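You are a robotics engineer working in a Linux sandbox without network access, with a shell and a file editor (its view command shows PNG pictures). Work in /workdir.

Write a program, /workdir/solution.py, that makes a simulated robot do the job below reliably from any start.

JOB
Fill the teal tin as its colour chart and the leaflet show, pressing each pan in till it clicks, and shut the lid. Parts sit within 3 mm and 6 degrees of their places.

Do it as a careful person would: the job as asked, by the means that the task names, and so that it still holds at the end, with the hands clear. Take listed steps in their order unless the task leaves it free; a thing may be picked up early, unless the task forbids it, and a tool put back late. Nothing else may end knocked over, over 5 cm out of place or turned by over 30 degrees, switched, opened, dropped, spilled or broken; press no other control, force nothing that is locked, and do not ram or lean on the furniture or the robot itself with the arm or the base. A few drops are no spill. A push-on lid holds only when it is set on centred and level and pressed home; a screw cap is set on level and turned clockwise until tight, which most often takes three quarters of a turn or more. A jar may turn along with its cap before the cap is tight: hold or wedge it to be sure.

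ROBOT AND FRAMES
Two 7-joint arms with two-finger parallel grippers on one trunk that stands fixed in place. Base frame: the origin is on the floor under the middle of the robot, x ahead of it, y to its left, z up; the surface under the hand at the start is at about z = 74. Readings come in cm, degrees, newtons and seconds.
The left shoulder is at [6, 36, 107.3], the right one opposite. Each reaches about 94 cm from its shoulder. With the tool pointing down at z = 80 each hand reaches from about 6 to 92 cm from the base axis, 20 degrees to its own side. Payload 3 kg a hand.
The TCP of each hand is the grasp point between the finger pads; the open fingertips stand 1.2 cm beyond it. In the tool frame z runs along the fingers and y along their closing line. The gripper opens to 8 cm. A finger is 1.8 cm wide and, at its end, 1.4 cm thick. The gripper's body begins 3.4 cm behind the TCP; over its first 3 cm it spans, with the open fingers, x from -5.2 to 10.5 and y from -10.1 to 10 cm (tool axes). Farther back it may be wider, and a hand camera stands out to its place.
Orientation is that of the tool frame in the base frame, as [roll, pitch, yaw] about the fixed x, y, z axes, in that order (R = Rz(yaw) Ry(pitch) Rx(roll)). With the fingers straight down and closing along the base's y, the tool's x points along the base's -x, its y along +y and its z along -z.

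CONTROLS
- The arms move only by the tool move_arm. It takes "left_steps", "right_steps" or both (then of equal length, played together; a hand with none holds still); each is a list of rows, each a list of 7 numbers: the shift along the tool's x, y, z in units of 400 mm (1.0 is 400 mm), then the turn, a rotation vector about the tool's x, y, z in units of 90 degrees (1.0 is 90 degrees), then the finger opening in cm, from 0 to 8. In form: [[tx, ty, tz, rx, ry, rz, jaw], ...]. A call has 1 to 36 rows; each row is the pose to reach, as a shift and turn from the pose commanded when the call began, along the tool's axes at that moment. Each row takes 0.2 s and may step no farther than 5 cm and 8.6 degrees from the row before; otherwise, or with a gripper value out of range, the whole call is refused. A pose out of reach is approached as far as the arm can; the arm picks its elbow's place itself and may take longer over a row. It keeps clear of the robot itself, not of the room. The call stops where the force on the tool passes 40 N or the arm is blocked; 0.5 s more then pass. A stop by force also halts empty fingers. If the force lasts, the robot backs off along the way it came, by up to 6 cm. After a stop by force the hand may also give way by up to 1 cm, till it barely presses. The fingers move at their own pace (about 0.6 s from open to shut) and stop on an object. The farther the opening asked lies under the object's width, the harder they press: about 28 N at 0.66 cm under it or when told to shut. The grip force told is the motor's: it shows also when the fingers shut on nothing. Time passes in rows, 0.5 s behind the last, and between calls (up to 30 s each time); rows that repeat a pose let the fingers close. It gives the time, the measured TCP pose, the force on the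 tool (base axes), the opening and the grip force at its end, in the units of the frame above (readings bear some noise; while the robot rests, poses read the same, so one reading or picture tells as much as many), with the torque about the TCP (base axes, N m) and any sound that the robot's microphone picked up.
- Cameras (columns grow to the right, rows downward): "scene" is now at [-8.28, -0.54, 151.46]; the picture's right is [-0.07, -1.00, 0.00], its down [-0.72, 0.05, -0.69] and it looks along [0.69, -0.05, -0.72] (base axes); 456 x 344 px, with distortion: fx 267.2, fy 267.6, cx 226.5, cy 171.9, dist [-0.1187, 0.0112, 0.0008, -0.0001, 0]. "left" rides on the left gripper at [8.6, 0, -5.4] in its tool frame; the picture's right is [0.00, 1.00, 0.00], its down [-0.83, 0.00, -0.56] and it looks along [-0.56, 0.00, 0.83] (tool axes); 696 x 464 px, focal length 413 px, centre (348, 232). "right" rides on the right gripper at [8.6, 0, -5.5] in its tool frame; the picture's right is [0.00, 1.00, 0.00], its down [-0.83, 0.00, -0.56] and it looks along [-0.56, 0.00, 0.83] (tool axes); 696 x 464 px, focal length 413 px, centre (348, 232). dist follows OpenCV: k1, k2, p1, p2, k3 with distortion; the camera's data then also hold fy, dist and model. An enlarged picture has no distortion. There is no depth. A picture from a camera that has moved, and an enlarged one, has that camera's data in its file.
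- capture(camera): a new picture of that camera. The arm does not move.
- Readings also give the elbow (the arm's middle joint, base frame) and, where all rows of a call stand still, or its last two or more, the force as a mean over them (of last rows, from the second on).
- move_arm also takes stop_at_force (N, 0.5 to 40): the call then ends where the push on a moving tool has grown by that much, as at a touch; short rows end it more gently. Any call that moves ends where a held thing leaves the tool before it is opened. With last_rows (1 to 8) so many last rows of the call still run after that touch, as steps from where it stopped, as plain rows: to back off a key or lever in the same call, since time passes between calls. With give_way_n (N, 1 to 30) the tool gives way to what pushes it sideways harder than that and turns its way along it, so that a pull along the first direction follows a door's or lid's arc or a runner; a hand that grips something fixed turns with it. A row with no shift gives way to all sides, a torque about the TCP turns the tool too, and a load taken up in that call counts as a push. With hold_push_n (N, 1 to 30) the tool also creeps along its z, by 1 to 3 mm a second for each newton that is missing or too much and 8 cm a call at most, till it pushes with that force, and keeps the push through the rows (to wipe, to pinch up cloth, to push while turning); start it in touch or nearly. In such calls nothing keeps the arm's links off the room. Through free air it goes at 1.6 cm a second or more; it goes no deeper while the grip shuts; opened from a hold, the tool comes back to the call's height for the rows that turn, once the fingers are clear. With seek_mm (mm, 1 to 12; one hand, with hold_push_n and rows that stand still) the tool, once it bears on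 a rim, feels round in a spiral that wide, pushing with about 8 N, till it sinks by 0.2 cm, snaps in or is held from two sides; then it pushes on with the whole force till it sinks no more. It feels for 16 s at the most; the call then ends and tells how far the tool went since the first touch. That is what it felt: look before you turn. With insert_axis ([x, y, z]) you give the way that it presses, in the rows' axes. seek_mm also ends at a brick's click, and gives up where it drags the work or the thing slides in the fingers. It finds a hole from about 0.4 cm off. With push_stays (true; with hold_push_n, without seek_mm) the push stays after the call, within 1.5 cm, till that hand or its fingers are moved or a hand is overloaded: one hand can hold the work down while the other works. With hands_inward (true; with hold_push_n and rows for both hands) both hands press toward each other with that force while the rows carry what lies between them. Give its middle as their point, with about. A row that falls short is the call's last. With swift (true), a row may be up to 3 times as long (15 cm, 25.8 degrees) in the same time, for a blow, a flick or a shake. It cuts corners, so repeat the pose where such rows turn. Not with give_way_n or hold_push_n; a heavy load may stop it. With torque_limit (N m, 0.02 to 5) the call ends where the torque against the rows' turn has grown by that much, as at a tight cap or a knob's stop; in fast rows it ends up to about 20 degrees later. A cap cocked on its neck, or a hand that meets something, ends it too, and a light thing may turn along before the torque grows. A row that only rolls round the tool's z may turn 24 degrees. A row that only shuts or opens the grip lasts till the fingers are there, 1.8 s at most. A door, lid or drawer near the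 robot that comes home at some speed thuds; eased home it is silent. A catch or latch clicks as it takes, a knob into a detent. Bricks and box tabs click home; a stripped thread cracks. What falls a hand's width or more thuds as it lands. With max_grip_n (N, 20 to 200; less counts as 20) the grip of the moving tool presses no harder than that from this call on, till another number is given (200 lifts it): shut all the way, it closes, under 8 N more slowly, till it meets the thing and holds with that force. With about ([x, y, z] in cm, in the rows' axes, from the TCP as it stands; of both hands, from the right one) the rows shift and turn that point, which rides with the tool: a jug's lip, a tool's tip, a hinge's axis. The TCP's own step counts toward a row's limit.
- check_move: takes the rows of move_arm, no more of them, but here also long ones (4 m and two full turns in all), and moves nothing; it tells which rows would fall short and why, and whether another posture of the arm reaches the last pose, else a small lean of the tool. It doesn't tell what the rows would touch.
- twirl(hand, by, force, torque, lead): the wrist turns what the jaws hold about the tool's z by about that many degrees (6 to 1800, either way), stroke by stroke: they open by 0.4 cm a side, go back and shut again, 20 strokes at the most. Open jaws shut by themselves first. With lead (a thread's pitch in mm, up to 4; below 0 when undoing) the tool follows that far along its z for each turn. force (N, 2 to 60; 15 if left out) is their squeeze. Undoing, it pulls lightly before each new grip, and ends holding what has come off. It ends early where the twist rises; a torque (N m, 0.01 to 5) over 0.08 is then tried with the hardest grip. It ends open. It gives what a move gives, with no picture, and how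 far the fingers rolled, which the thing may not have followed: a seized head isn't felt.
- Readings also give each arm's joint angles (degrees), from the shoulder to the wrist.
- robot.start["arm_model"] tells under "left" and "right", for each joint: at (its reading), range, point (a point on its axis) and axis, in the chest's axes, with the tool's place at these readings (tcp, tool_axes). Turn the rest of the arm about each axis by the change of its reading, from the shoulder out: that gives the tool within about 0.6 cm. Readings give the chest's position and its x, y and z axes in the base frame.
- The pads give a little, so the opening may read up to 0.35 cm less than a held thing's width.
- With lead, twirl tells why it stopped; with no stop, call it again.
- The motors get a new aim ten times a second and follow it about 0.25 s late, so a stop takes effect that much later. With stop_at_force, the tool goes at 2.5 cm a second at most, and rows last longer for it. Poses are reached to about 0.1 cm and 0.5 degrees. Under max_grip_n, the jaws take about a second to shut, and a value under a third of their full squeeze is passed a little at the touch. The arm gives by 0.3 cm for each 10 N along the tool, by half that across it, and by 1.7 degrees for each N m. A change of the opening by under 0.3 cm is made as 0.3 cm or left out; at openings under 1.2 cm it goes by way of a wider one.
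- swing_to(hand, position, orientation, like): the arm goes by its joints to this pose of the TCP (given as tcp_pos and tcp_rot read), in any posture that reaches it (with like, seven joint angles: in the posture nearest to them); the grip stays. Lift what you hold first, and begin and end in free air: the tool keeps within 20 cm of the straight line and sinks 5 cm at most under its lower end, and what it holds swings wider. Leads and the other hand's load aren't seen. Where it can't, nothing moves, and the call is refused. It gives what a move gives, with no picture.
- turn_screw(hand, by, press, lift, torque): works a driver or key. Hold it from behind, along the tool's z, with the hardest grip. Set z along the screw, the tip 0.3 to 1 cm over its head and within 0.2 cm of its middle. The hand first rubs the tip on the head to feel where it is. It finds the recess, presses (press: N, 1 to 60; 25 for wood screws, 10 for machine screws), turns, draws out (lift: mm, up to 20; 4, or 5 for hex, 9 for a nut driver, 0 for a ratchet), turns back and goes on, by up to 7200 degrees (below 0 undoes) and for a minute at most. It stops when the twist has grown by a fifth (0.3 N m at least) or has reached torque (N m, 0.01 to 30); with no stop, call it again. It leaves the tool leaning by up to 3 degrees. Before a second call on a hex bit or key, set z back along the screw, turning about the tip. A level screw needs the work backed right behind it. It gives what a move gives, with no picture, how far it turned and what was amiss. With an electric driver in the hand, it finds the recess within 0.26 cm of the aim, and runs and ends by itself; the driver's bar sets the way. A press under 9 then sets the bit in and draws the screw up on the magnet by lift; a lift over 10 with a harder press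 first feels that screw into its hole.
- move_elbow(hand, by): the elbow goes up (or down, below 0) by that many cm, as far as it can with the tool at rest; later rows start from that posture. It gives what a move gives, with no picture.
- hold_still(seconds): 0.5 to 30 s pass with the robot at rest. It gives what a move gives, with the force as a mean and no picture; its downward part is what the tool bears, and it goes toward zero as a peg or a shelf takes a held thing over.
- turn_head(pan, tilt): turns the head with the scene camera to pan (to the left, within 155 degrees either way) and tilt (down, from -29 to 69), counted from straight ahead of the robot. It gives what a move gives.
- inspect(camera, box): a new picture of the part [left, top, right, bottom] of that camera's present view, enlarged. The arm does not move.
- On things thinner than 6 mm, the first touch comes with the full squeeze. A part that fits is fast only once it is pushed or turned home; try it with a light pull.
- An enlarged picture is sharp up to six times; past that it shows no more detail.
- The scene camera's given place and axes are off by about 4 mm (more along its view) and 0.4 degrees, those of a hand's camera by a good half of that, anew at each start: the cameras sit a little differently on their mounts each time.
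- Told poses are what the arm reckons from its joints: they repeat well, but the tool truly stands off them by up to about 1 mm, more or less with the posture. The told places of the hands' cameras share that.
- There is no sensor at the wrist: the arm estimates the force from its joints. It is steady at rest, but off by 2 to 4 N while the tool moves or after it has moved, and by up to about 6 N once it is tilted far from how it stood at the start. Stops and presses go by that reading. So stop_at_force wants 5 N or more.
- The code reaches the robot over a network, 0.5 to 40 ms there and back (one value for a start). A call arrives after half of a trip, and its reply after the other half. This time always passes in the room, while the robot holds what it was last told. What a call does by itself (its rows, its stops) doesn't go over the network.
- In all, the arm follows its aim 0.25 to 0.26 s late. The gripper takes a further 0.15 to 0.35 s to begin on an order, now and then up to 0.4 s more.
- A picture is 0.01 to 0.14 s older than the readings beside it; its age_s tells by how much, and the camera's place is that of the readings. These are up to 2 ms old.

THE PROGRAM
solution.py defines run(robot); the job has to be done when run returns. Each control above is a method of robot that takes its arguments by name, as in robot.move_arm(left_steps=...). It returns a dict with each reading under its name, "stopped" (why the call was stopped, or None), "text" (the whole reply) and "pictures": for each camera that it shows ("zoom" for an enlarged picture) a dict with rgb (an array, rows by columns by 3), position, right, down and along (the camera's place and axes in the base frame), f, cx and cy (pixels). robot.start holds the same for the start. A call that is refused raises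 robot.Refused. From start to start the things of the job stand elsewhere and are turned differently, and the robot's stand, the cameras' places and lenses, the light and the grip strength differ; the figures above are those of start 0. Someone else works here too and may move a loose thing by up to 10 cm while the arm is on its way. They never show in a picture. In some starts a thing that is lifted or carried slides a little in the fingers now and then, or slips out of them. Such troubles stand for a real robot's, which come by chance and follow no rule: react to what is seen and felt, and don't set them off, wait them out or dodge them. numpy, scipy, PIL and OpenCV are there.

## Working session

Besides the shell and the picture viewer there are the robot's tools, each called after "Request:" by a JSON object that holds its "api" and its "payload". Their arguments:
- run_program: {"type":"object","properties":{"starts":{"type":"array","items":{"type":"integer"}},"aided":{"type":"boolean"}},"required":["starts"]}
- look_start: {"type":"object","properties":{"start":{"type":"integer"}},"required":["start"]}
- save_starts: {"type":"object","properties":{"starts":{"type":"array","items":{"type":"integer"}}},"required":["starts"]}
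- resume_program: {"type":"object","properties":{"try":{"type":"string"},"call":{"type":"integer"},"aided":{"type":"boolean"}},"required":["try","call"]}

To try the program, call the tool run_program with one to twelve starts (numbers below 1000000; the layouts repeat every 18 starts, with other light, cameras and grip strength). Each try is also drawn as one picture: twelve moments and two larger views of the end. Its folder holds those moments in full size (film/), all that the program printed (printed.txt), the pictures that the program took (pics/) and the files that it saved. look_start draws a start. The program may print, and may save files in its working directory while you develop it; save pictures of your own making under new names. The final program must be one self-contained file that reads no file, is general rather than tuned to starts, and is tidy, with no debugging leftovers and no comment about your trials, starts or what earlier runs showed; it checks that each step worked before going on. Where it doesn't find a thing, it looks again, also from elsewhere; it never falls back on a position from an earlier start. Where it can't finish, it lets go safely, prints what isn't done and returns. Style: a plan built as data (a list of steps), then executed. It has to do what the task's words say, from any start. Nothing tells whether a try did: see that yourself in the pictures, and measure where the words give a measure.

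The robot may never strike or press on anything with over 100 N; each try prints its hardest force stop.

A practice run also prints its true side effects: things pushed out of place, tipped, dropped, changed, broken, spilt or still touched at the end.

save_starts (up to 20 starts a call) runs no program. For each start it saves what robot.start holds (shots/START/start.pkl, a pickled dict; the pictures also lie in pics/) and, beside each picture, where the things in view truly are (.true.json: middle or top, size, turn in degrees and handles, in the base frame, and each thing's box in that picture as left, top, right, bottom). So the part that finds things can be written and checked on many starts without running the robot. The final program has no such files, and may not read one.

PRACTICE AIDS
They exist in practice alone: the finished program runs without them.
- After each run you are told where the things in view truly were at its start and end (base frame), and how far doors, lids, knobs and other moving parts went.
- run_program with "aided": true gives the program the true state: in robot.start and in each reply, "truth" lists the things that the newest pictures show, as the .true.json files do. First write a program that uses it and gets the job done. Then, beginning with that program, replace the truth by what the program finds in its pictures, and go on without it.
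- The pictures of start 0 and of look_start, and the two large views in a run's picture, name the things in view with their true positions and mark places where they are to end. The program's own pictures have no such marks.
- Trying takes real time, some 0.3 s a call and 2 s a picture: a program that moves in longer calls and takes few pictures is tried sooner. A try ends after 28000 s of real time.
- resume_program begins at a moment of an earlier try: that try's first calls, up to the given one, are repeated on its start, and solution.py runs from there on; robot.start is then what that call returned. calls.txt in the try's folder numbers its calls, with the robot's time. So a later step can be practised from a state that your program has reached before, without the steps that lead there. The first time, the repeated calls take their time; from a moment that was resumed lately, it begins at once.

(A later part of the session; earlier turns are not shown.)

```bash
cd /workdir; wc -l src/*; cat src/00_head.py src/10_geometry.py src/20_hand.py
```

```text
   16 src/00_head.py
  181 src/10_geometry.py
   42 src/20_hand.py
  217 src/30_views.py
  189 src/35_things.py
  111 src/40_finding.py
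  138 src/42_parts.py
   55 src/44_brush_chart.py
  191 src/50_arm.py
  298 src/60_bench.py
 1438 total
"""Fills the paint tin as its colour chart and the leaflet show, and shuts the lid.

Lengths are in cm, angles in degrees, forces in newtons.
"""
import copy
import itertools
import math
from collections import namedtuple
from contextlib import contextmanager

import cv2
import numpy as np
from scipy.optimize import linear_sum_assignment
from scipy.spatial.transform import Rotation


# ---------------------------------------------------------------- geometry

UP = np.array([0.0, 0.0, 1.0])


def rot(axis, degrees):
    """Rotation matrix about a named axis or a vector."""
    axis = np.eye(3)["xyz".index(axis)] if isinstance(axis, str) else unit(axis)
    return cv2.Rodrigues(axis * math.radians(degrees))[0]


def rotvec(R):
    """Rotation vector in degrees."""
    return Rotation.from_matrix(R).as_rotvec(degrees=True)


def from_rotvec(w):
    return cv2.Rodrigues(np.radians(np.asarray(w, float)))[0]


def unit(v):
    v = np.asarray(v, float)
    return v / np.maximum(np.linalg.norm(v, axis=-1, keepdims=True), 1e-12)


def wrap(degrees, period=360.0):
    return (degrees + period / 2) % period - period / 2


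def dot(a, b):
    return (a * b).sum(-1)


def heading(v):
    return np.degrees(np.arctan2(v[..., 1], v[..., 0]))


def angle_between(a, b):
    return np.degrees(np.arccos(np.clip(dot(unit(a), unit(b)), -1, 1)))


def turn_onto(a, b):
    """The smallest rotation that takes direction a to direction b."""
    axis = np.cross(a, b)
    return rot(axis, angle_between(a, b)) if np.linalg.norm(axis) > 1e-9 else np.eye(3)


class Pose:
    """A rigid placement, or a stack of them: position p and rotation R."""

    def __init__(self, p=(0, 0, 0), R=None):
        self.p = np.array(p, float)
        self.R = np.eye(3) if R is None else np.array(R, float)

    @staticmethod
    def stack(poses):
        return Pose(np.reshape([pose.p for pose in poses], (-1, 3)), np.reshape([pose.R for pose in poses], (-1, 3, 3)))

    def __getitem__(self, index):
        return Pose(self.p[index], self.R[index])

    def __call__(self, points):
        return np.einsum("...ij,...j->...i", self.R, points) + self.p

    def __matmul__(self, other):
        return Pose(self(other.p), self.R @ other.R)

    def inv(self):
        return Pose(-np.einsum("...ji,...j->...i", self.R, self.p), np.swapaxes(self.R, -1, -2))

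    def shifted(self, by):
        return Pose(self.p + by, self.R)

    def along(self, by):
        """Shifted along its own axes."""
        return Pose(self(by), self.R)

    def toward(self, other, share):
        w = rotvec(other.R @ self.R.T)
        return Pose(self.p + share * (other.p - self.p), from_rotvec(share * w) @ self.R)

    def gap(self, other):
        """Distance and angle to another pose."""
        return np.linalg.norm(other.p - self.p), np.linalg.norm(rotvec(other.R @ self.R.T))

    @property
    def yaw(self):
        return heading(self.R[..., 0])

    @property
    def tilt(self):
        return angle_between(self.R[..., 2], UP)


def turned(R):
    return Pose(R=R)


def level(x, y, z, yaw=0.0):
    return Pose((x, y, z), rot("z", yaw))


class Boxes:
    """A set of oriented boxes: middles, axes and half sizes."""

    def __init__(self, c=(), R=(), h=()):
        self.c = np.array(c, float).reshape(-1, 3)
        self.R = np.array(R, float).reshape(-1, 3, 3)
        self.h = np.array(h, float).reshape(-1, 3)

    @staticmethod
    def spans(*boxes):
        """Axis-parallel boxes, each given as (x0, x1, y0, y1, z0, z1)."""
        b = np.array(boxes, float).reshape(-1, 3, 2)
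        return Boxes(b.mean(2), [np.eye(3)] * len(b), abs(b[..., 1] - b[..., 0]) / 2)

    @staticmethod
    def union(sets):
        sets = [Boxes(), *sets]
        return Boxes(*(np.concatenate([getattr(b, field) for b in sets]) for field in "cRh"))

    def __add__(self, other):
        return Boxes.union([self, other])

    def __len__(self):
        return len(self.c)

    def at(self, pose):
        """These boxes at a pose, or at each pose of a stack."""
        placed = Pose(pose.p.reshape(-1, 1, 3), pose.R.reshape(-1, 1, 3, 3)) @ Pose(self.c, self.R)
        return Boxes(placed.p, placed.R, np.broadcast_to(self.h, placed.p.shape))

    def grown(self, by):
        return Boxes(self.c, self.R, self.h + by)

    def distance(self, points):
        """From each point to the nearest box; below zero inside."""
        points = np.asarray(points, float).reshape(-1, 3)
        if not len(self):
            return np.full(len(points), np.inf)
        d = abs(np.einsum("pbi,bij->pbj", points[:, None] - self.c, self.R)) - self.h
        return (np.linalg.norm(np.maximum(d, 0), axis=2) + np.minimum(d.max(2), 0)).min(1)

    def gaps(self, other, far):
        """For each box a lower bound of its gap to the other boxes, up to `far`; below zero where they overlap."""
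        spread = [np.einsum("bij,bj->bi", abs(b.R), b.h) for b in (self, other)]
        i, j = np.nonzero((abs(self.c[:, None] - other.c) - spread[0][:, None] - spread[1] < far).all(2))
        A, B = self.R[i].transpose(0, 2, 1), other.R[j].transpose(0, 2, 1)
        axes = unit(np.concatenate([A, B, np.cross(A[:, :, None], B[:, None]).reshape(-1, 9, 3) + 1e-9], 1))
        apart = (abs(dot(axes, (other.c[j] - self.c[i])[:, None]))
                 - dot(abs(axes @ self.R[i]), self.h[i, None]) - dot(abs(axes @ other.R[j]), other.h[j, None]))
        gaps = np.full(len(self), float(far))
        np.minimum.at(gaps, i, apart.max(1))
        return gaps

    def clearance(self, other, far=1.5):
        return self.gaps(other, far).min(initial=far)

    def clearances(self, poses, other, far=1.5):
        """The clearance with these boxes at each pose of a stack."""
        return self.at(poses).gaps(other, far).reshape(len(poses.p), len(self)).min(1, initial=far)

    def cast(self, starts, ends):
        """For each line, the share of its length at which it first meets a box; infinite if it never does."""
        starts, ends = np.broadcast_arrays(np.reshape(starts, (-1, 3)), np.reshape(ends, (-1, 3)))
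        start = np.einsum("pbi,bij->pbj", starts[:, None] - self.c, self.R)
        way = np.einsum("pi,bij->pbj", ends - starts, self.R)
        way = np.where(abs(way) < 1e-9, 1e-9, way)
        a, b = (-self.h - start) / way, (self.h - start) / way
        enter, leave = np.minimum(a, b).max(2), np.maximum(a, b).min(2)
        return np.where((enter < leave) & (leave > 0), enter, np.inf).min(1, initial=np.inf)

    def hide(self, eye, points):
        """Which points lie behind or in a box, as seen from the eye."""
        return self.cast(eye, points) < 1

    def top(self, points):
        """The height of the highest surface under each point."""
        return np.reshape(points, (-1, 3))[:, 2] - self.cast(points, points - UP)


# ---------------------------------------------------------------- the hand

DOWN = np.diag([-1.0, 1.0, -1.0])
TIP = 1.2
WIDE = 8.0
LENS = Pose((8.58, 0.0, -5.5), np.column_stack([(0, 1, 0), unit((-0.827, 0, -0.562)), unit((-0.562, 0, 0.827))]))
LENS_SLANT = angle_between(LENS.R[:, 2], UP)
PALM = Boxes.spans((-3.2, 3.2, -10.2, 10.2, -10.0, -3.4), (-5.3, -3.0, -1.8, 1.8, -8.5, -3.5),
                   (3.0, 10.6, -1.4, 1.4, -10.0, -3.4), (-5.5, 5.5, -5.5, 5.5, -27.0, -10.0))
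WRIST = Boxes.spans((-6.0, 6.0) * 3)
FINGERS = {side: Boxes.spans((-0.92, 0.92, 0, 1.42 * side, -0.6, TIP), (-1.05, 1.05, 0, 2.7 * side, -3.5, -0.6))
           for side in (-1, 1)}


def fingers(jaw):
    return Boxes.union([finger.at(Pose((0, side * jaw / 2, 0))) for side, finger in FINGERS.items()])


def finger_edges(jaw):
    """Edges of the finger pads that the hand's camera sees, in the tool frame."""
    edges = Edges()
    for side, (x, y), (tip_x, tip_z), (top_y, top_z) in ((-1, (0.917, 0.957), (0.869, 0.974), (0.817, -0.613)),
                                                         (1, (0.914, 0.930), (0.626, 1.179), (0.788, -0.617))):
        def at(px, py, pz):
            return px, side * (jaw / 2 + py), pz
        fine = dict(step=0.05, trim=0.0)
        edges += Edges.line(at(x, y, -0.4), at(x, y, 0.8), (0, side, 0), **fine)
        edges += Edges.line(at(tip_x, 0.25, tip_z), at(tip_x, 0.8, tip_z), (0, 0, 1), signed=0, **fine)
        edges += Edges.line(at(0.6, top_y, top_z), at(-0.6, top_y, top_z), (0, side, 0), **fine)
    return edges


def tool(yaw, pitch=0.0, roll=0.0):
    """Fingers down with the camera looking toward `yaw`; pitch swings the fingertips that way too."""
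    return rot("z", yaw) @ rot("y", -pitch) @ rot("x", roll) @ DOWN


def slant(pose):
    """How far a tool pose is from pointing straight down."""
    return 180 - pose.tilt
```

```bash
cd /workdir; cat src/30_views.py src/35_things.py
```

```text
# ---------------------------------------------------------------- pictures and edge fitting

class View:
    """One picture with its camera; the camera's axes are right, down and along."""

    def __init__(self, picture):
        u, _, vt = np.linalg.svd(np.column_stack([picture[k] for k in ("right", "down", "along")]))
        self.camera = Pose(picture["position"], u @ vt)
        self.f = np.array([picture["f"], picture.get("fy", picture["f"])], float)
        self.centre = np.array([picture["cx"], picture["cy"]], float)
        self.dist = picture.get("dist")
        self.rgb = np.asarray(picture["rgb"])[..., :3]
        self.size = np.array(self.rgb.shape[1::-1], float)
        self.hidden = Boxes()
        self._smooth, self._grain = {}, {}

    @property
    def eye(self):
        return self.camera.p

    def behind(self, boxes):
        """The same picture, with more known to be in the way."""
        view = copy.copy(self)
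        view.hidden = self.hidden + boxes
        return view

    def box(self, point, width):
        """The part of this picture that shows `width` cm round a point."""
        half = self.size / 2 * np.clip(width * self.scale(point) / self.size[0], 1 / 6, 1)
        middle = np.clip(self.project(point), half, self.size - half)
        return [float(x) for x in (*(middle - half), *(middle + half))]

    def smooth(self, sigma):
        if sigma not in self._smooth:
            self._smooth[sigma] = cv2.GaussianBlur(self.rgb.astype(np.float32), (0, 0), sigma)
        return self._smooth[sigma]

    def project(self, points):
        q = (np.asarray(points, float) - self.eye) @ self.camera.R
        xy = q[..., :2] / np.maximum(q[..., 2:], 1e-3)
        if self.dist is not None:
            r2 = np.minimum((xy * xy).sum(-1, keepdims=True), 2.5)
            xy = xy * (1 + self.dist[0] * r2 + self.dist[1] * r2 * r2)
        return xy * self.f + self.centre

    def rays(self, pixels):
        xy = (np.asarray(pixels, float) - self.centre) / self.f
        return np.concatenate([xy, np.ones_like(xy[..., :1])], -1) @ self.camera.R.T

    def on_level(self, pixels, z):
        rays = self.rays(pixels)
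        return self.eye + rays * ((z - self.eye[2]) / np.minimum(rays[..., 2:], -1e-3))

    def scale(self, point):
        """Pixels to the cm at that point."""
        return self.f[0] / max((np.asarray(point) - self.eye) @ self.camera.R[:, 2], 1.0)

    def frames(self, points, border=3.0):
        uv = self.project(points)
        return ((uv > border) & (uv < self.size - border)).all(-1)

    def sees(self, points, border=3.0):
        points = np.asarray(points, float).reshape(-1, 3)
        return self.frames(points, border) & ~self.hidden.hide(self.eye, points)

    def pixels(self, uv, sigma=0.8):
        """Colours at picture places, given as rows by columns by 2."""
        uv = np.clip(uv - 0.5, -5, 5000).astype(np.float32)
        return cv2.remap(self.smooth(sigma), uv[..., 0], uv[..., 1], cv2.INTER_LINEAR, borderMode=cv2.BORDER_REPLICATE)

    def slopes(self, lines, across):
        """How the colour changes along lines of pixels, each the mean of five lines side by side."""
        profile = sum(self.pixels(lines + k * across) for k in (-2, -1, 0, 1, 2)) / 5
        slope = (profile[:, 2:] - profile[:, :-2]) / 2
        return slope, np.sqrt((slope * slope).mean(2))

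    def grain(self, spread):
        """The strength of the changes that plain surfaces show."""
        if spread not in self._grain:
            lines = np.stack(np.meshgrid(np.arange(0.3, self.size[0]), np.arange(8.3, self.size[1], 12)), -1)
            self._grain[spread] = float(np.median(self.slopes(lines, np.array([0, spread]))[1]))
        return self._grain[spread]

    def colours(self, points, sigma=0.8):
        return self.pixels(self.project(points).reshape(1, -1, 2), sigma)[0]


class Edges:
    """Points on a thing's edges, with the way along each edge and the way across it.

    `across` points to the side that is brighter, and `signed` (0 to 1) tells how sure that is.
    """

    round = False

    def __init__(self, points=(), along=(), across=(), signed=()):
        self.points, self.along, self.across = (np.array(a, float).reshape(-1, 3) for a in (points, along, across))
        self.signed = np.broadcast_to(np.array(signed, float), len(self.points))

    @staticmethod
    def line(a, b, across, signed=1, step=0.15, trim=0.1):
        a, b = np.array(a, float), np.array(b, float)
        length = np.linalg.norm(b - a)
        t = np.linspace(trim, length - trim, max(2, round(length / step)))[:, None]
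        return Edges(a + unit(b - a) * t, [unit(b - a)] * len(t), [across] * len(t), signed)

    @staticmethod
    def ring(corners, bright_outside, **how):
        """The sides of a level polygon whose corners run anticlockwise."""
        sides = zip(corners, np.roll(corners, -1, 0))
        way = 1 if bright_outside else -1
        return sum((Edges.line(a, b, way * unit(np.cross(b - a, UP)), **how) for a, b in sides), Edges())

    def _fields(self):
        return self.points, self.along, self.across, self.signed

    def __add__(self, other):
        return Edges(*(np.concatenate(pair) for pair in zip(self._fields(), other._fields())))

    def __getitem__(self, keep):
        return Edges(*(field[keep] for field in self._fields()))

    def __len__(self):
        return len(self.points)

    def at(self, pose):
        return Edges(pose(self.points), self.along @ pose.R.T, self.across @ pose.R.T, self.signed)

    def edges(self, pose, view):
        return self


class Trace:
    """Where one picture shows changes of colour near a thing's edges."""

    PEAKS = 3

    def __init__(self, view, edges, pose, reach):
        world = edges.at(pose)
        seen = view.sees(world.points)
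        self.view, self.edges, world = view, edges[seen], world[seen]
        self.scale = view.scale(pose.p)
        if not len(world):
            return
        uv = view.project(world.points)
        along = unit(view.project(world.points + 0.02 * world.along) - uv)
        normal = along[:, ::-1] * (1, -1)
        side = ((view.project(world.points + 0.02 * world.across) - uv) * normal).sum(1, keepdims=True)
        self.normal, self.origin = normal * np.where(side < 0, -1, 1), uv
        half = int(np.clip(reach * self.scale, 3, 70)) + 2
        steps = np.arange(-half, half + 1.0)
        line = uv[:, None] + steps[:, None] * self.normal[:, None]
        spread = round(np.clip(0.03 * self.scale, 1, 3))
        slope, strength = view.slopes(line, spread * along[:, None])
        brighter = slope @ np.array([0.25, 0.25, 0.5]) > 0
        floor = 0.1 + 2.0 * view.grain(spread)
        strength = strength * (1 - world.signed[:, None] * ~brighter)
        before, here, after = strength[:, :-2], strength[:, 1:-1], strength[:, 2:]
        peaks = np.where((here >= before) & (here > after), here, 0)
        place = steps[2:-2] + np.clip(0.5 * (before - after) / np.minimum(before - 2 * here + after, -1e-6), -0.5, 0.5)
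        best = np.argsort(-peaks, 1)[:, :self.PEAKS]
        self.offset = np.take_along_axis(place, best, 1)
        height = np.take_along_axis(peaks, best, 1)
        self.trust = np.clip(height / floor - 1, 0, 1) * np.sqrt(height / np.maximum(height[:, :1], 1e-6))

    def misfit(self, pose, width):
        """For each edge point: the pixels to the best matching change of colour, and its weight."""
        moved = ((self.view.project(pose(self.edges.points)) - self.origin) * self.normal).sum(1)
        off = self.offset - moved[:, None]
        weight = self.trust / (1 + (off / max(width * self.scale, 0.7)) ** 2) ** 2
        pick = weight.argmax(1)[:, None]
        return np.take_along_axis(off, pick, 1)[:, 0], np.take_along_axis(weight, pick, 1)[:, 0]

    def slopes(self, pose):
        """How each edge point moves across its edge with a shift (cm) and a turn (degrees) of the thing."""
        points = pose(self.edges.points)
        q = (points - self.view.eye) @ self.view.camera.R
        n = self.normal * self.view.f / q[:, 2:]
        shift = np.column_stack([n, -(n * q[:, :2]).sum(1) / q[:, 2]]) @ self.view.camera.R.T
        return np.hstack([shift, np.radians(np.cross(points - pose.p, shift))])


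Fit = namedtuple("Fit", "pose score seen spread")
FREE = (3.0, 3.0, 3.0, 30.0, 30.0, 30.0)
LEVEL = (3.0, 3.0, 3.0, 0.02, 0.02, 30.0)


def fit_edges(thing, pose, views, reaches, slack=FREE, tight=0.025):
    """Moves a thing till its edges lie on those of the pictures.

    thing.edges(pose, view) gives its edges in its own frame; a round thing is not turned about its z.
    `reaches` are the ever narrower search widths; `slack` tells how far it may plausibly lie off `pose`
    (shift and turn, base axes).
    The score is the share of its edges that were met within `tight`.
    """
    prior, stiffness = pose, np.diag(1 / np.array(slack) ** 2)
    traces, normal_matrix = [], stiffness
    for reach in reaches:
        traces = [t for t in (Trace(v, thing.edges(pose, v), pose, reach) for v in views) if len(t.edges)]
        if not traces:
            return Fit(pose, 0.0, 0, np.array(slack))
        for width in (0.6 * reach, 0.4 * reach, 0.25 * reach, 0.2 * reach):
            normal_matrix = stiffness.copy()
            normal_matrix[3:, 3:] += 1e4 * thing.round * np.outer(pose.R[:, 2], pose.R[:, 2])
            pull = stiffness @ np.r_[prior.p - pose.p, rotvec(prior.R @ pose.R.T)]
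            for trace in traces:
                off, weight = trace.misfit(pose, width)
                slopes = trace.slopes(pose)
                weight = weight / max(width * trace.scale, 1.0) ** 2
                normal_matrix += slopes.T @ (slopes * weight[:, None])
                pull += slopes.T @ (off * weight)
            step = np.linalg.solve(normal_matrix, pull)
            pose = Pose(pose.p + step[:3], from_rotvec(step[3:]) @ pose.R)
    met = np.concatenate([t.misfit(pose, max(2 * tight, 2.0 / t.scale))[1] for t in traces])
    return Fit(pose, float(np.minimum(1.5 * met, 1).mean()), len(met), np.sqrt(np.diag(np.linalg.inv(normal_matrix))))


# ---------------------------------------------------------------- the things of the job

def outline(half, corner, step=0.15):
    """Points round a level rectangle with round corners, and their outward normals."""
    points, normals = [], []
    for quarter in range(4):
        R = rot("z", 90 * quarter)
        a, b = np.roll(half[:2], quarter) - corner
        straight, bent = round(2 * b / step), int(corner * math.pi / 2 / step)
        for y in (np.arange(straight) + 0.5) / max(straight, 1) * 2 * b - b:
            points.append(R @ (a + corner, y, 0))
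            normals.append(R[:, 0])
        for angle in (np.arange(bent) + 0.5) / max(bent, 1) * 90:
            normals.append(R @ rot("z", angle)[:, 0])
            points.append(R @ (a, b, 0) + corner * normals[-1])
    return np.array(points), np.array(normals)


class Kind:
    """A kind of white part: an upright prism with round corners; x is its short way, z points to its paint.

    `grip` is the tool's pose on it for setting it into the tin, the fingertips `bite` below its top.
    """

    def __init__(self, name, size, corner, bevels, bite, rim=0.0):
        self.name, self.half, self.corner, self.bevels, self.rim = name, np.array(size) / 2, corner, bevels, rim
        self.grip = Pose((0, 0, self.half[2] + TIP - bite), tool(90))
        self.round = corner >= self.half[0]
        self.points, self.normals = outline(self.half, corner)
        self.hull = np.concatenate([self.points + s * self.half[2] * UP for s in (-1, 1)])
        self.box = Boxes([(0, 0, 0)], [np.eye(3)], [self.half])

    def edges(self, pose, view):
        eye, n, height = pose.inv()(view.eye), self.normals, self.half[2]
        along, edges = np.cross(UP, n), Edges()
        for end, bevel in zip((UP, -UP), self.bevels):
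            points = self.points + height * end
            side_on, end_on = ((eye - points) * n).sum(1, keepdims=True), eye @ end - height
            touch = unit(np.where((side_on > 0) & (end_on > 0), n + end, abs(end_on) * n + abs(side_on) * end))
            ring = Edges(points + bevel * (touch - n - end), along, -touch, 0.6 * (end_on > 0))
            edges += ring[(side_on[:, 0] > 0) | (end_on > 0)]
        if self.rim and eye[2] > height + 0.2 * np.linalg.norm(eye):
            edges += Edges(self.points + height * UP - self.rim * n, along, n, 1)
        for signs in itertools.product((-1, 1), (-1, 1), (0,)):
            middle = (self.half - self.corner) * signs
            way = (eye - middle) * (1, 1, 0)
            angle = math.degrees(math.acos(min(1.0, self.corner / max(np.linalg.norm(way), 1e-6))))
            for normal in (rot("z", turn) @ unit(way) for turn in (-angle, angle)):
                if (normal * signs >= 0).all() and np.linalg.norm(way) > 0.2 * np.linalg.norm(eye):
                    edge = middle + self.corner * normal
                    edges += Edges.line(edge - height * UP, edge + height * UP, normal, signed=0, trim=0.2)
        return edges


class Brush:
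    """The brush; z runs from its butt to its tip."""

    PROFILE = ((-8.5, 0.32), (-8.25, 0.48), (4.27, 0.48), (4.75, 0.48), (6.67, 0.28), (7.22, 0.31), (8.5, 0.04))
    SIGNED = (0.6, 0.6, 0.0, 0.0, 0.6, 0.6)
    name, round, rim = "brush", True, 0.0
    half = np.array([0.48, 0.48, 8.5])
    box = Boxes([(0, 0, 0)], [np.eye(3)], [half])
    grip = Pose((TIP - 0.3, 0, 0), rot("y", -90))
    hull = np.array([rot("z", a) @ (r, 0, z) for z, r in PROFILE for a in range(0, 360, 45)])

    def edges(self, pose, view):
        eye, edges = pose.inv()(view.eye), Edges()
        facing, distance = heading(eye), max(np.linalg.norm(eye[:2]), 1.0)
        for (a, ra), (b, rb), signed in zip(self.PROFILE, self.PROFILE[1:], self.SIGNED):
            angle = math.degrees(math.acos(np.clip((ra + (rb - ra) / (b - a) * (eye[2] - a)) / distance, -1, 1)))
            for normal in (rot("z", facing + turn)[:, 0] for turn in (-angle, angle)):
                edges += Edges.line(a * UP + ra * normal, b * UP + rb * normal, normal, signed, step=0.25, trim=0.08)
        normals = np.array([rot("z", facing + turn)[:, 0] for turn in np.linspace(-55, 55, 16)])
        for index, brighter in ((0, -UP), (2, UP), (4, -UP)):
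            z, radius = self.PROFILE[index]
            if index or eye[2] > z:
                edges += Edges(z * UP + radius * normals, np.cross(UP, normals), [brighter] * len(normals), 0.8)
        return edges


BRUSH = Brush()
PAN = Kind("pan", (2.2, 3.4, 1.6), 0.13, (0.0, 0.04), bite=0.33, rim=0.123)
ROUND = Kind("round pan", (2.99, 2.99, 1.6), 1.495, (0.0, 0.04), bite=0.4, rim=0.123)
ERASER = Kind("eraser", (2.8, 3.4, 1.6), 0.2, (0.2, 0.2), bite=0.4)
KINDS = (PAN, ROUND, ERASER)


class Part:
    """A part as last seen; `colour` is that of its paint, once the paint has been seen."""

    def __init__(self, kind, pose, colour=None, score=0.0):
        self.kind, self.pose, self.colour, self.score = kind, pose, colour, score

    def boxes(self):
        return self.kind.box.at(self.pose)


def rectangle(x, y, half_x, half_y, z=0.0):
    return np.array([(x + a * half_x, y + b * half_y, z) for a, b in ((-1, -1), (1, -1), (1, 1), (-1, 1))])


class Well:
    """A place in the tin for a kind of part; `swatch` is where the chart in the lid shows its colour."""

    PLAY = 0.05

    def __init__(self, name, kind, x, y, swatch=None):
        self.name, self.kind, self.swatch = name, kind, swatch
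        self.colour, self.filled = None, False
        self.seat, self.let_go = Pose((x, y, 0.3)), (0.25, 0.5)
        self.mouth = self.paint = Edges()
        if kind is BRUSH:
            self.seat, self.let_go = Pose((x, y, 0.7), rot("y", 90) @ rot("z", 180)), (0.3, 0.95)
        elif kind.round:
            radius = (kind.half[0] + self.PLAY) / math.cos(math.radians(15))
            self.mouth = Edges.ring(np.array([(x, y, 0) + radius * rot("z", a)[:, 0] for a in range(15, 360, 30)]), True)
        else:
            self.mouth = Edges.ring(rectangle(x, y, *(kind.half[:2] + self.PLAY)), True)
        if kind is PAN:
            self.paint = Edges.ring(self.seat(rectangle(0, 0, *(kind.half[:2] - kind.rim), kind.half[2])), True)


class Tin:
    """The tin. Its frame lies in the middle of the tray's top: x along the rows, y toward the hinge."""

    HALF = np.array([11.3, 7.0])
    TRAY = 0.8
    RIM = 0.42
    WALL = 0.14
    HINGE = np.array([0.0, 7.0, 0.4])
    LID_DEPTH = 1.25
    CHART_DEPTH = 1.1
    CHART_LANE = 0.4
    SWATCH_HALF = (1.1, 1.6)
    CRADLES = Boxes.spans(*((x - 0.25, x + 0.25, -0.9, 0.9, 0, 0.8) for x in (-8.9, -3.2, 3.2, 8.9)))
    round = False

    def __init__(self):
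        self.pose, self.angle = None, 125.0
        self.shut = False
        self.rows = [[Well(f"{row} row, pan {i + 1}", PAN, 2.7 * i - 9.2, y, swatch=(2.7 * i - 9.2, on_lid))
                      for i in range(6)] for row, y, on_lid in (("back", 3.5, -2.1), ("front", -3.5, 2.9))]
        self.extras = [Well("eraser", ERASER, 8.5, -3.5), Well("round pan", ROUND, 8.5, 3.5)]
        self.cradle = Well("brush", BRUSH, 0.0, 0.0)
        self.wells = [*self.rows[0], *self.rows[1], *self.extras, self.cradle]
        x, y = self.HALF
        self.sides = [(-x, x, -y, self.WALL - y), (-x, x, y - self.WALL, y), (-x, self.WALL - x, -y, y),
                      (x - self.WALL, x, -y, y)]

    def edges(self, pose, view):
        eye, corners = pose.inv()(view.eye), rectangle(0, 0, *(self.HALF - self.WALL))
        edges = sum((well.mouth for well in self.wells if not well.filled), Edges())
        landmarks = Edges() if len(edges) else sum((well.paint for well in self.wells), Edges())
        for a, b in zip(corners, np.roll(corners, -1, 0)):
            inward = unit(np.cross(UP, b - a))
            height = UP * self.RIM * ((eye - a) @ inward < 0)
            edges += Edges.line(a + height, b + height, inward, step=0.25, trim=1.5)
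        edges = edges[~self.contents().grown(0.08).hide(eye, edges.points)] + landmarks
        return edges[~self.lid_boxes(Pose()).grown(0.08).hide(eye, edges.points)]

    def lid(self, pose, angle=None):
        """The lid's frame: as the tin's when shut, but at the height of the hinge."""
        swung = rot("x", -(self.angle if angle is None else angle))
        return pose @ Pose(self.HINGE, swung) @ Pose(-self.HINGE * (1, 1, 0))

    def lid_boxes(self, pose, angle=None):
        x, y = self.HALF
        top = (-x, x, -y, y, self.CHART_DEPTH, self.LID_DEPTH)
        clasp = (-2.2, 2.2, -y - 0.35, -y, -0.4, 0.4)
        return Boxes.spans(top, clasp, *((*side, 0, self.LID_DEPTH) for side in self.sides)).at(self.lid(pose, angle))

    def contents(self):
        return Boxes.union([self.CRADLES, *(w.kind.box.at(w.seat) for w in self.wells if w.filled)])

    def base_boxes(self, pose):
        x, y = self.HALF
        tray = Boxes.spans((-x, x, -y, y, -self.TRAY, 0), *((*side, 0, self.RIM) for side in self.sides))
        return (tray + self.contents()).at(pose)

    def boxes(self):
        return self.base_boxes(self.pose) + self.lid_boxes(self.pose)


BOARD_HALF = np.array([12.0, 10.0])
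BOARD_HEIGHT = 0.6
LEAFLET_SIZE = (42.0, 29.7)
LEAFLET_LEAN = rot("y", 30)
```

```bash
cd /workdir; cat src/40_finding.py src/42_parts.py src/44_brush_chart.py
```

```text
# ---------------------------------------------------------------- finding things in pictures

def flatten(views, middle, radius, cell):
    """The pictures laid on a level plane, later ones on top; cells that none of them shows are NaN."""
    steps = np.arange(-round(radius / cell), round(radius / cell) + 1) * cell
    points = middle + np.stack(np.meshgrid(steps, steps, [0.0], indexing="ij"), -1)[:, :, 0]
    colours = np.full(points.shape, np.nan, np.float32)
    for view in views:
        seen = view.frames(points, 1.0)
        blur = 0.8 if cell * view.scale(middle) < 3 else 1.6
        colours[seen] = view.pixels(view.project(points), blur)[seen]
    return colours


def whiteness(colours, cell):
    white = np.log(colours.min(2) + 8)
    return np.nan_to_num(white - np.nanmedian(white))


def paperiness(colours, cell):
    return np.clip(whiteness(colours, cell) / 0.35, -1, 1)


def relief(colours, cell):
    white = whiteness(colours, cell)
    return np.clip((white - cv2.GaussianBlur(white, (0, 0), 1.0 / cell)) / 0.12, -1, 1) * ~np.isnan(colours[..., 0])


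def woodiness(colours, cell):
    warmth = np.log((colours[..., 0] + 8) / (colours[..., 2] + 8))
    return np.nan_to_num(np.clip((warmth - np.nanpercentile(warmth, 30)) / 0.6, 0, 1), nan=0.5)


def search(views, feature, high, low, middle, radius, yaws, cell, count):
    """The level poses round `middle` where the feature is highest at the points `high` and lowest at `low`."""
    probes = np.concatenate([high, low])
    weights = np.r_[np.full(len(high), 1 / len(high)), np.full(len(low), -1 / len(low))]
    pad, half = math.ceil(np.linalg.norm(probes[:, :2], axis=1).max() / cell), round(radius / cell)
    maps = {z: feature(flatten(views, middle + z * UP, (half + pad) * cell, cell), cell) for z in set(probes[:, 2])}
    size, peaks = 2 * half + 1, []
    for yaw in yaws:
        corners = np.rint(probes @ rot("z", yaw).T / cell).astype(int) + pad
        score = np.zeros((size, size), np.float32)
        for (i, j, _), z, weight in zip(corners, probes[:, 2], weights):
            score += np.float32(weight) * maps[z][i:i + size, j:j + size]
        for _ in range(min(count, 3)):
            i, j = np.unravel_index(score.argmax(), score.shape)
            peaks.append((float(score[i, j]), level(*(middle + np.array([i - half, j - half, 0]) * cell), yaw)))
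            cv2.circle(score, (int(j), int(i)), 8, -9.0, -1)
    best = []
    for score, pose in sorted(peaks, key=lambda peak: -peak[0]):
        if len(best) < count and all(pose.gap(p)[0] > 6 * cell or pose.gap(p)[1] > 20 for _, p in best):
            best.append((score, pose))
    return best


def round_rectangle(half, step):
    return outline(np.array(half), 0.0, step)[0]


def find_boards(views, middle):
    """The two wooden boards, as poses of their tops."""
    high = np.concatenate([round_rectangle(BOARD_HALF - inset, 3.0) for inset in (0.8, 3.5)])
    low = np.concatenate([round_rectangle(BOARD_HALF + outset, 3.0) for outset in (0.8, 2.5)])
    edges = Edges.ring(rectangle(0, 0, *BOARD_HALF), False, signed=0, step=0.5, trim=1.5)
    boards = []
    for score, pose in search(views, woodiness, high, low, middle, 65, range(-90, 90, 4), 0.6, 40):
        if score > 0.4 and len(boards) < 2 and all(pose.gap(other)[0] > 19 for other in boards):
            boards.append(fit_edges(edges, pose, views[-2:], (1.2, 0.6), (1, 1, 0.01, 0.01, 0.01, 4)).pose)
    return boards


def find_table_edge(views, boards):
    """A pose on the table's wooden front edge, its x pointing across the top."""
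    middle = np.mean([b.p for b in boards], 0) - BOARD_HEIGHT * UP
    wood, top = (np.array([(x, y, 0) for x in xs for y in range(-40, 41, 4)]) for xs in ((-2, -0.9), (0.9, 2.5)))
    (score, pose), = search(views, woodiness, wood, top, middle - (30, 0, 0), 16, range(-30, 31, 2), 0.6, 1)
    return pose if score > 0.35 else Pose(middle - (BOARD_HALF[0] + 2, 0, 0))


def find_leaflet(views, middle):
    """The pose of the leaflet's foot, its x pointing backward, or None."""
    half, height = LEAFLET_SIZE[0] / 2, LEAFLET_SIZE[1]

    def probes(beyond, drawn):
        foot = [(y, -beyond) for y in np.linspace(1 - half, half - 1, 6)]
        flanks = [(side * (half + beyond), h) for side in (-1, 1) for h in (2, 5, 8, 11.5)]
        drawings = [(y + dy, drawn) for y in (5.1, -5.1, -15.3) for dy in (-2.5, 2.5)]
        return np.array([(0, y, h) for y, h in foot + flanks + drawings]) @ LEAFLET_LEAN.T

    sheet = Edges.ring(rectangle(0, 0, height / 2, half), False, signed=0.5, step=0.7, trim=0.5)
    sheet = sheet.at(Pose(LEAFLET_LEAN @ (0, 0, height / 2), LEAFLET_LEAN @ rot("y", -90)))
    guesses = search(views, paperiness, probes(-0.6, 11.5), probes(1.3, 8), middle, 25, range(-45, 46, 3), 0.6, 12)
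    slack = (3, 3, 0.2, 0.1, 1.0, 6)
    best = max((fit_edges(sheet, pose, views[-1:], (3.0, 1.5, 0.7, 0.3), slack) for _, pose in guesses),
               key=lambda fit: fit.score * fit.seen)
    return best.pose if best.score > 0.45 else None


def find_tin(tin, views, middle, radius):
    """The best fit of the open tin round a point."""
    low = np.array([well.seat((0, y, 0)) * (1, 1, 0) for well in tin.wells[:-1] for y in (-1, 0, 1)])
    low = np.concatenate([low, round_rectangle(Tin.HALF + 0.25, 2.0)])
    lanes = [(x, y, 0) for x in np.arange(-10.0, 10.1, 2.0) for y in (-6.0, -1.2, 1.2, 6.0)]
    walls = [(x, y, 0) for x in (*np.arange(-7.85, 3.0, 2.7), 6.2, 10.5) for y in (-4.5, -2.5, 2.5, 4.5)]
    guesses = search(views, relief, np.array(lanes + walls), low, middle, radius, range(0, 360, 3), 0.25, 5)
    slack = (1, 1, 0.5, 0.1, 0.1, 5)
    return max((fit_edges(tin, pose, views, (0.7, 0.3, 0.12), slack) for _, pose in guesses),
               key=lambda fit: fit.score * min(1.0, fit.seen / 300))


def patches(view, ground, dark):
    """Four-sided or round regions of a part's size that are darker (or whiter) than all round them.

    Each is given as the way to its middle, its two half sides (as tangents) and whether it is round.
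    """
    white = view.smooth(0.7).min(2)
    found = []
    for threshold in np.geomspace(white.max(), max(0.15 * white.max(), 1.0), 26)[1:]:
        _, labels, stats, middles = cv2.connectedComponentsWithStats(np.uint8((white < threshold) == dark), connectivity=4)
        for label in np.nonzero(stats[1:, 4] > 60)[0] + 1:
            left, top, width, height, area = stats[label]
            depth = ground.cast(view.eye, view.eye + view.rays(middles[label]))[0] - 1.5
            cut = min(left, top, *(view.size - (left + width, top + height))) < 2
            if cut or not 1.2 < area * (depth / view.f[0]) ** 2 < 20 or area < 0.3 * width * height:
                continue
            mask = np.uint8(labels[top:top + height, left:left + width] == label)
            border = cv2.findContours(mask, cv2.RETR_EXTERNAL, cv2.CHAIN_APPROX_NONE)[0][0]
            hull = cv2.convexHull(border)
            if area > 0.92 * cv2.contourArea(hull):
                corners = hull[:, 0] + (left + 0.5, top + 0.5)
                found.append(patch_shape(view, corners + 0.5 * unit(corners - middles[label])))
    groups = []
    for patch in found:
        same = [g for g in groups if patch.like(g[-1])]
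        same[0].append(patch) if same else groups.append([patch])
    return [group[len(group) // 2] for group in sorted(groups, key=len, reverse=True) if len(group) > 1]


class Patch(namedtuple("Patch", "sight sides round")):
    def like(self, other):
        size, other_size = (math.sqrt(abs(np.linalg.det(p.sides))) for p in (self, other))
        return np.linalg.norm(self.sight[:, 2] - other.sight[:, 2]) < 0.2 * size and abs(size / other_size - 1) < 0.12

    def poses(self, eye, half):
        """The poses of a face of this half size that would look so; its z points out of the face."""
        for quarter in range(2):
            shape = self.sides @ rot("z", 90 * quarter)[:2, :2] / half
            _, scales, axes = np.linalg.svd(shape)
            for lean in (-1, 1):
                face = np.vstack([shape / scales[0], lean * math.sqrt(1 - (scales[1] / scales[0]) ** 2) * axes[1]]).T
                yield Pose(eye + self.sight[:, 2] / scales[0], self.sight @ np.column_stack([*face, np.cross(*face)]))
            if self.round:
                return


def patch_shape(view, hull):
    rays = view.rays(hull)
    ahead = rays.mean(0)
    for _ in range(2):
        sight = turn_onto(-UP, ahead) @ rot("x", 180)
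        xy = rays @ sight
        xy = np.float32(100 * xy[:, :2] / xy[:, 2:])
        m = cv2.moments(xy)
        ahead = sight @ (m["m10"] / m["m00"], m["m01"] / m["m00"], 100)
    stretch = np.linalg.cholesky(np.array([[m["mu20"], m["mu11"]], [m["mu11"], m["mu02"]]]) / m["m00"])
    even = np.linalg.solve(stretch, xy.T).T
    radius = np.linalg.norm(even, axis=1)
    _, size, angle = cv2.minAreaRect(np.float32(even))
    is_round = radius.max() < 2.17
    sides = stretch @ rot("z", angle)[:2, :2] @ np.diag([1, -1]) * (2 if is_round else math.sqrt(3)) / 100
    return Patch(sight, sides, is_round)


def faces(kind, dark):
    """The faces of a kind of part that show paint (dark) or are white, with their half sizes."""
    x, y, z = kind.half
    if dark:
        return [(Pose((0, 0, z)), kind.half[:2] - kind.rim)] if kind.rim else []
    flat = [(Pose((0, 0, -z), rot("x", 180)), kind.half[:2])]
    if kind.round:
        return flat
    spins = [Pose(R=rot("z", turn)) for turn in ((0, 180) if kind.rim else (0,))]
    return flat + [(face @ spin, half) for spin in spins for face, half in
                   ((Pose((x, 0, 0), rot("y", 90)), (z, y)), (Pose((0, y, 0), rot("x", -90)), (x, z)))]


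def lowest(kind, pose):
    return pose(kind.hull)[:, 2].min()


def squared(pose):
    """The pose turned by the least so that one of its faces is level."""
    axis = pose.R[:, abs(pose.R[2]).argmax()]
    return Pose(pose.p, turn_onto(axis * np.sign(axis[2]), UP) @ pose.R)


def fit_part(kind, pose, views, reaches=(0.3, 0.15, 0.05)):
    """Fits a part that lies about there: flat, unless the pictures speak for a slant."""
    free = fit_edges(kind, pose, views, reaches, (1.0, 1.0, 0.4, 20, 20, 20))
    slant = free.pose.gap(squared(free.pose))[1]
    fit = free._replace(score=free.score - 0.03 - 0.1 * (slant > 35))
    if slant < 22:
        flat = fit_edges(kind, squared(free.pose), views, reaches, (1.0, 1.0, 0.4, 0.02, 0.02, 20))
        fit = max(fit, flat, key=lambda f: f.score)
    if kind is ERASER and fit.pose.R[2, 2] < 0:
        fit = fit._replace(pose=fit.pose @ Pose(R=rot("x", 180)))
    return fit


def paint_colour(kind, pose, view):
    """The paint's colour against the white of the rim, or None where it does not show."""
    top = kind.half[2] * UP
    if not kind.rim or angle_between(pose.R[:, 2], view.eye - pose(top)) > 68:
        return None
    paint = pose(np.concatenate([kind.points * share for share in (0.2, 0.4, 0.6)]) + top)
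    rim = pose(kind.points - kind.normals * kind.rim / 2 + top)
    paint, rim = (view.colours(points[view.sees(points)], 0.5) if view.sees(points).mean() > 0.4 else None
                  for points in (paint, rim))
    if paint is None or rim is None:
        return None
    return np.median(paint, 0) / np.maximum(np.percentile(rim, 75, axis=0), 1.0)


def find_parts(view, ground, known):
    """The parts that a picture shows on the boxes `ground`, but for those in the boxes `known`."""
    parts = []
    for dark in (True, False):
        for patch in patches(view, ground, dark):
            way = patch.sight[:, 2]
            spot = view.eye + way * ground.cast(view.eye, view.eye + way)[0]
            if Boxes.union([known, view.hidden, *(part.boxes() for part in parts)]).grown(0.1).hide(view.eye, spot)[0]:
                continue
            floor = ground.top(spot + way * 0.8 / way[2] + 3 * UP)[0]
            tries = []
            for kind in (kind for kind in KINDS if kind.round == patch.round):
                for face, half in faces(kind, dark):
                    for pose in (face_pose @ face.inv() for face_pose in patch.poses(view.eye, np.array(half))):
                        slide = (floor - lowest(kind, pose)) / way[2]
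                        if abs(slide) < 1.5 + 0.1 * np.linalg.norm(spot - view.eye):
                            fit = fit_part(kind, pose.shifted(slide * way), [view])
                            if view.frames(fit.pose(kind.hull), -8).all() and fit.seen > 60:
                                tries.append(Part(kind, fit.pose, paint_colour(kind, fit.pose, view), fit.score))
            best = max(tries, key=lambda part: part.score, default=None)
            if best and best.score > 0.7:
                parts.append(best)
    return parts


def find_brush(view, ground):
    """The brush, found by its long red handle, or None."""
    colours = np.log(view.smooth(1.0) + 8)
    redness, tries = colours[..., 0] - colours[..., 1], []
    for threshold in np.median(redness) + np.array([0.45, 0.65]):
        _, labels, stats, _ = cv2.connectedComponentsWithStats(np.uint8(redness > threshold))
        for label in np.nonzero(stats[1:, 4] > 300)[0] + 1:
            pixels = np.argwhere(labels == label)[:, ::-1] + 0.5
            floor = ground.top(view.on_level(pixels.mean(0), ground.top(view.eye)[0] + 1.5) + 3 * UP)[0]
            for height in (0.5, 1.6):
                points = view.on_level(pixels, floor + height)
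                axis = np.linalg.eigh(np.cov(points.T))[1][:, 2]
                ends = np.percentile((points - points.mean(0)) @ axis, (0.3, 99.7))
                for sense in (-1, 1) if 11.0 < np.ptp(ends) < 14.5 else ():
                    middle = points.mean(0) + axis * (ends.mean() + 2.1 * sense)
                    tries.append(fit_part(BRUSH, Pose(middle, turn_onto(UP, sense * axis)), [view], (0.5, 0.2, 0.08)))
    best = max(tries, key=lambda fit: fit.score, default=None)
    return Part(BRUSH, best.pose, None, best.score) if best and best.score > 0.7 else None


def chart_colours(tin, view, angle):
    """For each well whose swatch the picture shows: that swatch's colour against the paper."""
    lid, colours = tin.lid(tin.pose, angle), {}
    paint = np.array([(x, y, Tin.CHART_DEPTH - 0.02) for x in (-0.5, 0, 0.5) for y in (-0.9, -0.3, 0.3, 0.9)])
    in_the_way = tin.lid_boxes(tin.pose, angle)
    for well in tin.rows[0] + tin.rows[1]:
        points = lid(paint + (*well.swatch, 0))
        paper = lid(paint * (1, 0.2, 1) + (well.swatch[0], Tin.CHART_LANE, 0))
        both = np.concatenate([points, paper])
        if (view.sees(both) & ~in_the_way.hide(view.eye, both)).all():
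            colours[well] = np.median(view.colours(points), 0) / np.maximum(np.median(view.colours(paper), 0), 1.0)
    return colours


def lid_angle(tin, view):
    """How far the lid stands open, from where the swatches lie; None if they do not show."""
    swatches = np.array([well.swatch for well in tin.rows[0] + tin.rows[1]])
    points = np.array([(x, y, Tin.CHART_DEPTH) for x in np.arange(-10.3, 6.5, 0.15) for y in np.arange(-4.3, 5.1, 0.2)])
    paper = (abs(points[:, None, :2] - swatches) > Tin.SWATCH_HALF).any(2).all(1)
    likeness = {}
    for angle in range(80, 171):
        lid = tin.lid(tin.pose, angle)
        seen = view.frames(lid(points))
        if seen.mean() > 0.6 and lid.inv()(view.eye)[2] < -3:
            white = np.log(view.colours(lid(points[seen])).min(1) + 8)
            likeness[angle] = np.corrcoef(white, paper[seen])[0, 1]
    best = max(likeness, key=likeness.get, default=None)
    return best if best and likeness[best] > 0.4 else None


def colour_gap(a, b):
    lab = cv2.cvtColor(np.float32([[a, b]]).clip(0, 1.1) / 1.1, cv2.COLOR_RGB2Lab)[0]
    return float(np.linalg.norm(lab[0] - lab[1]))
```

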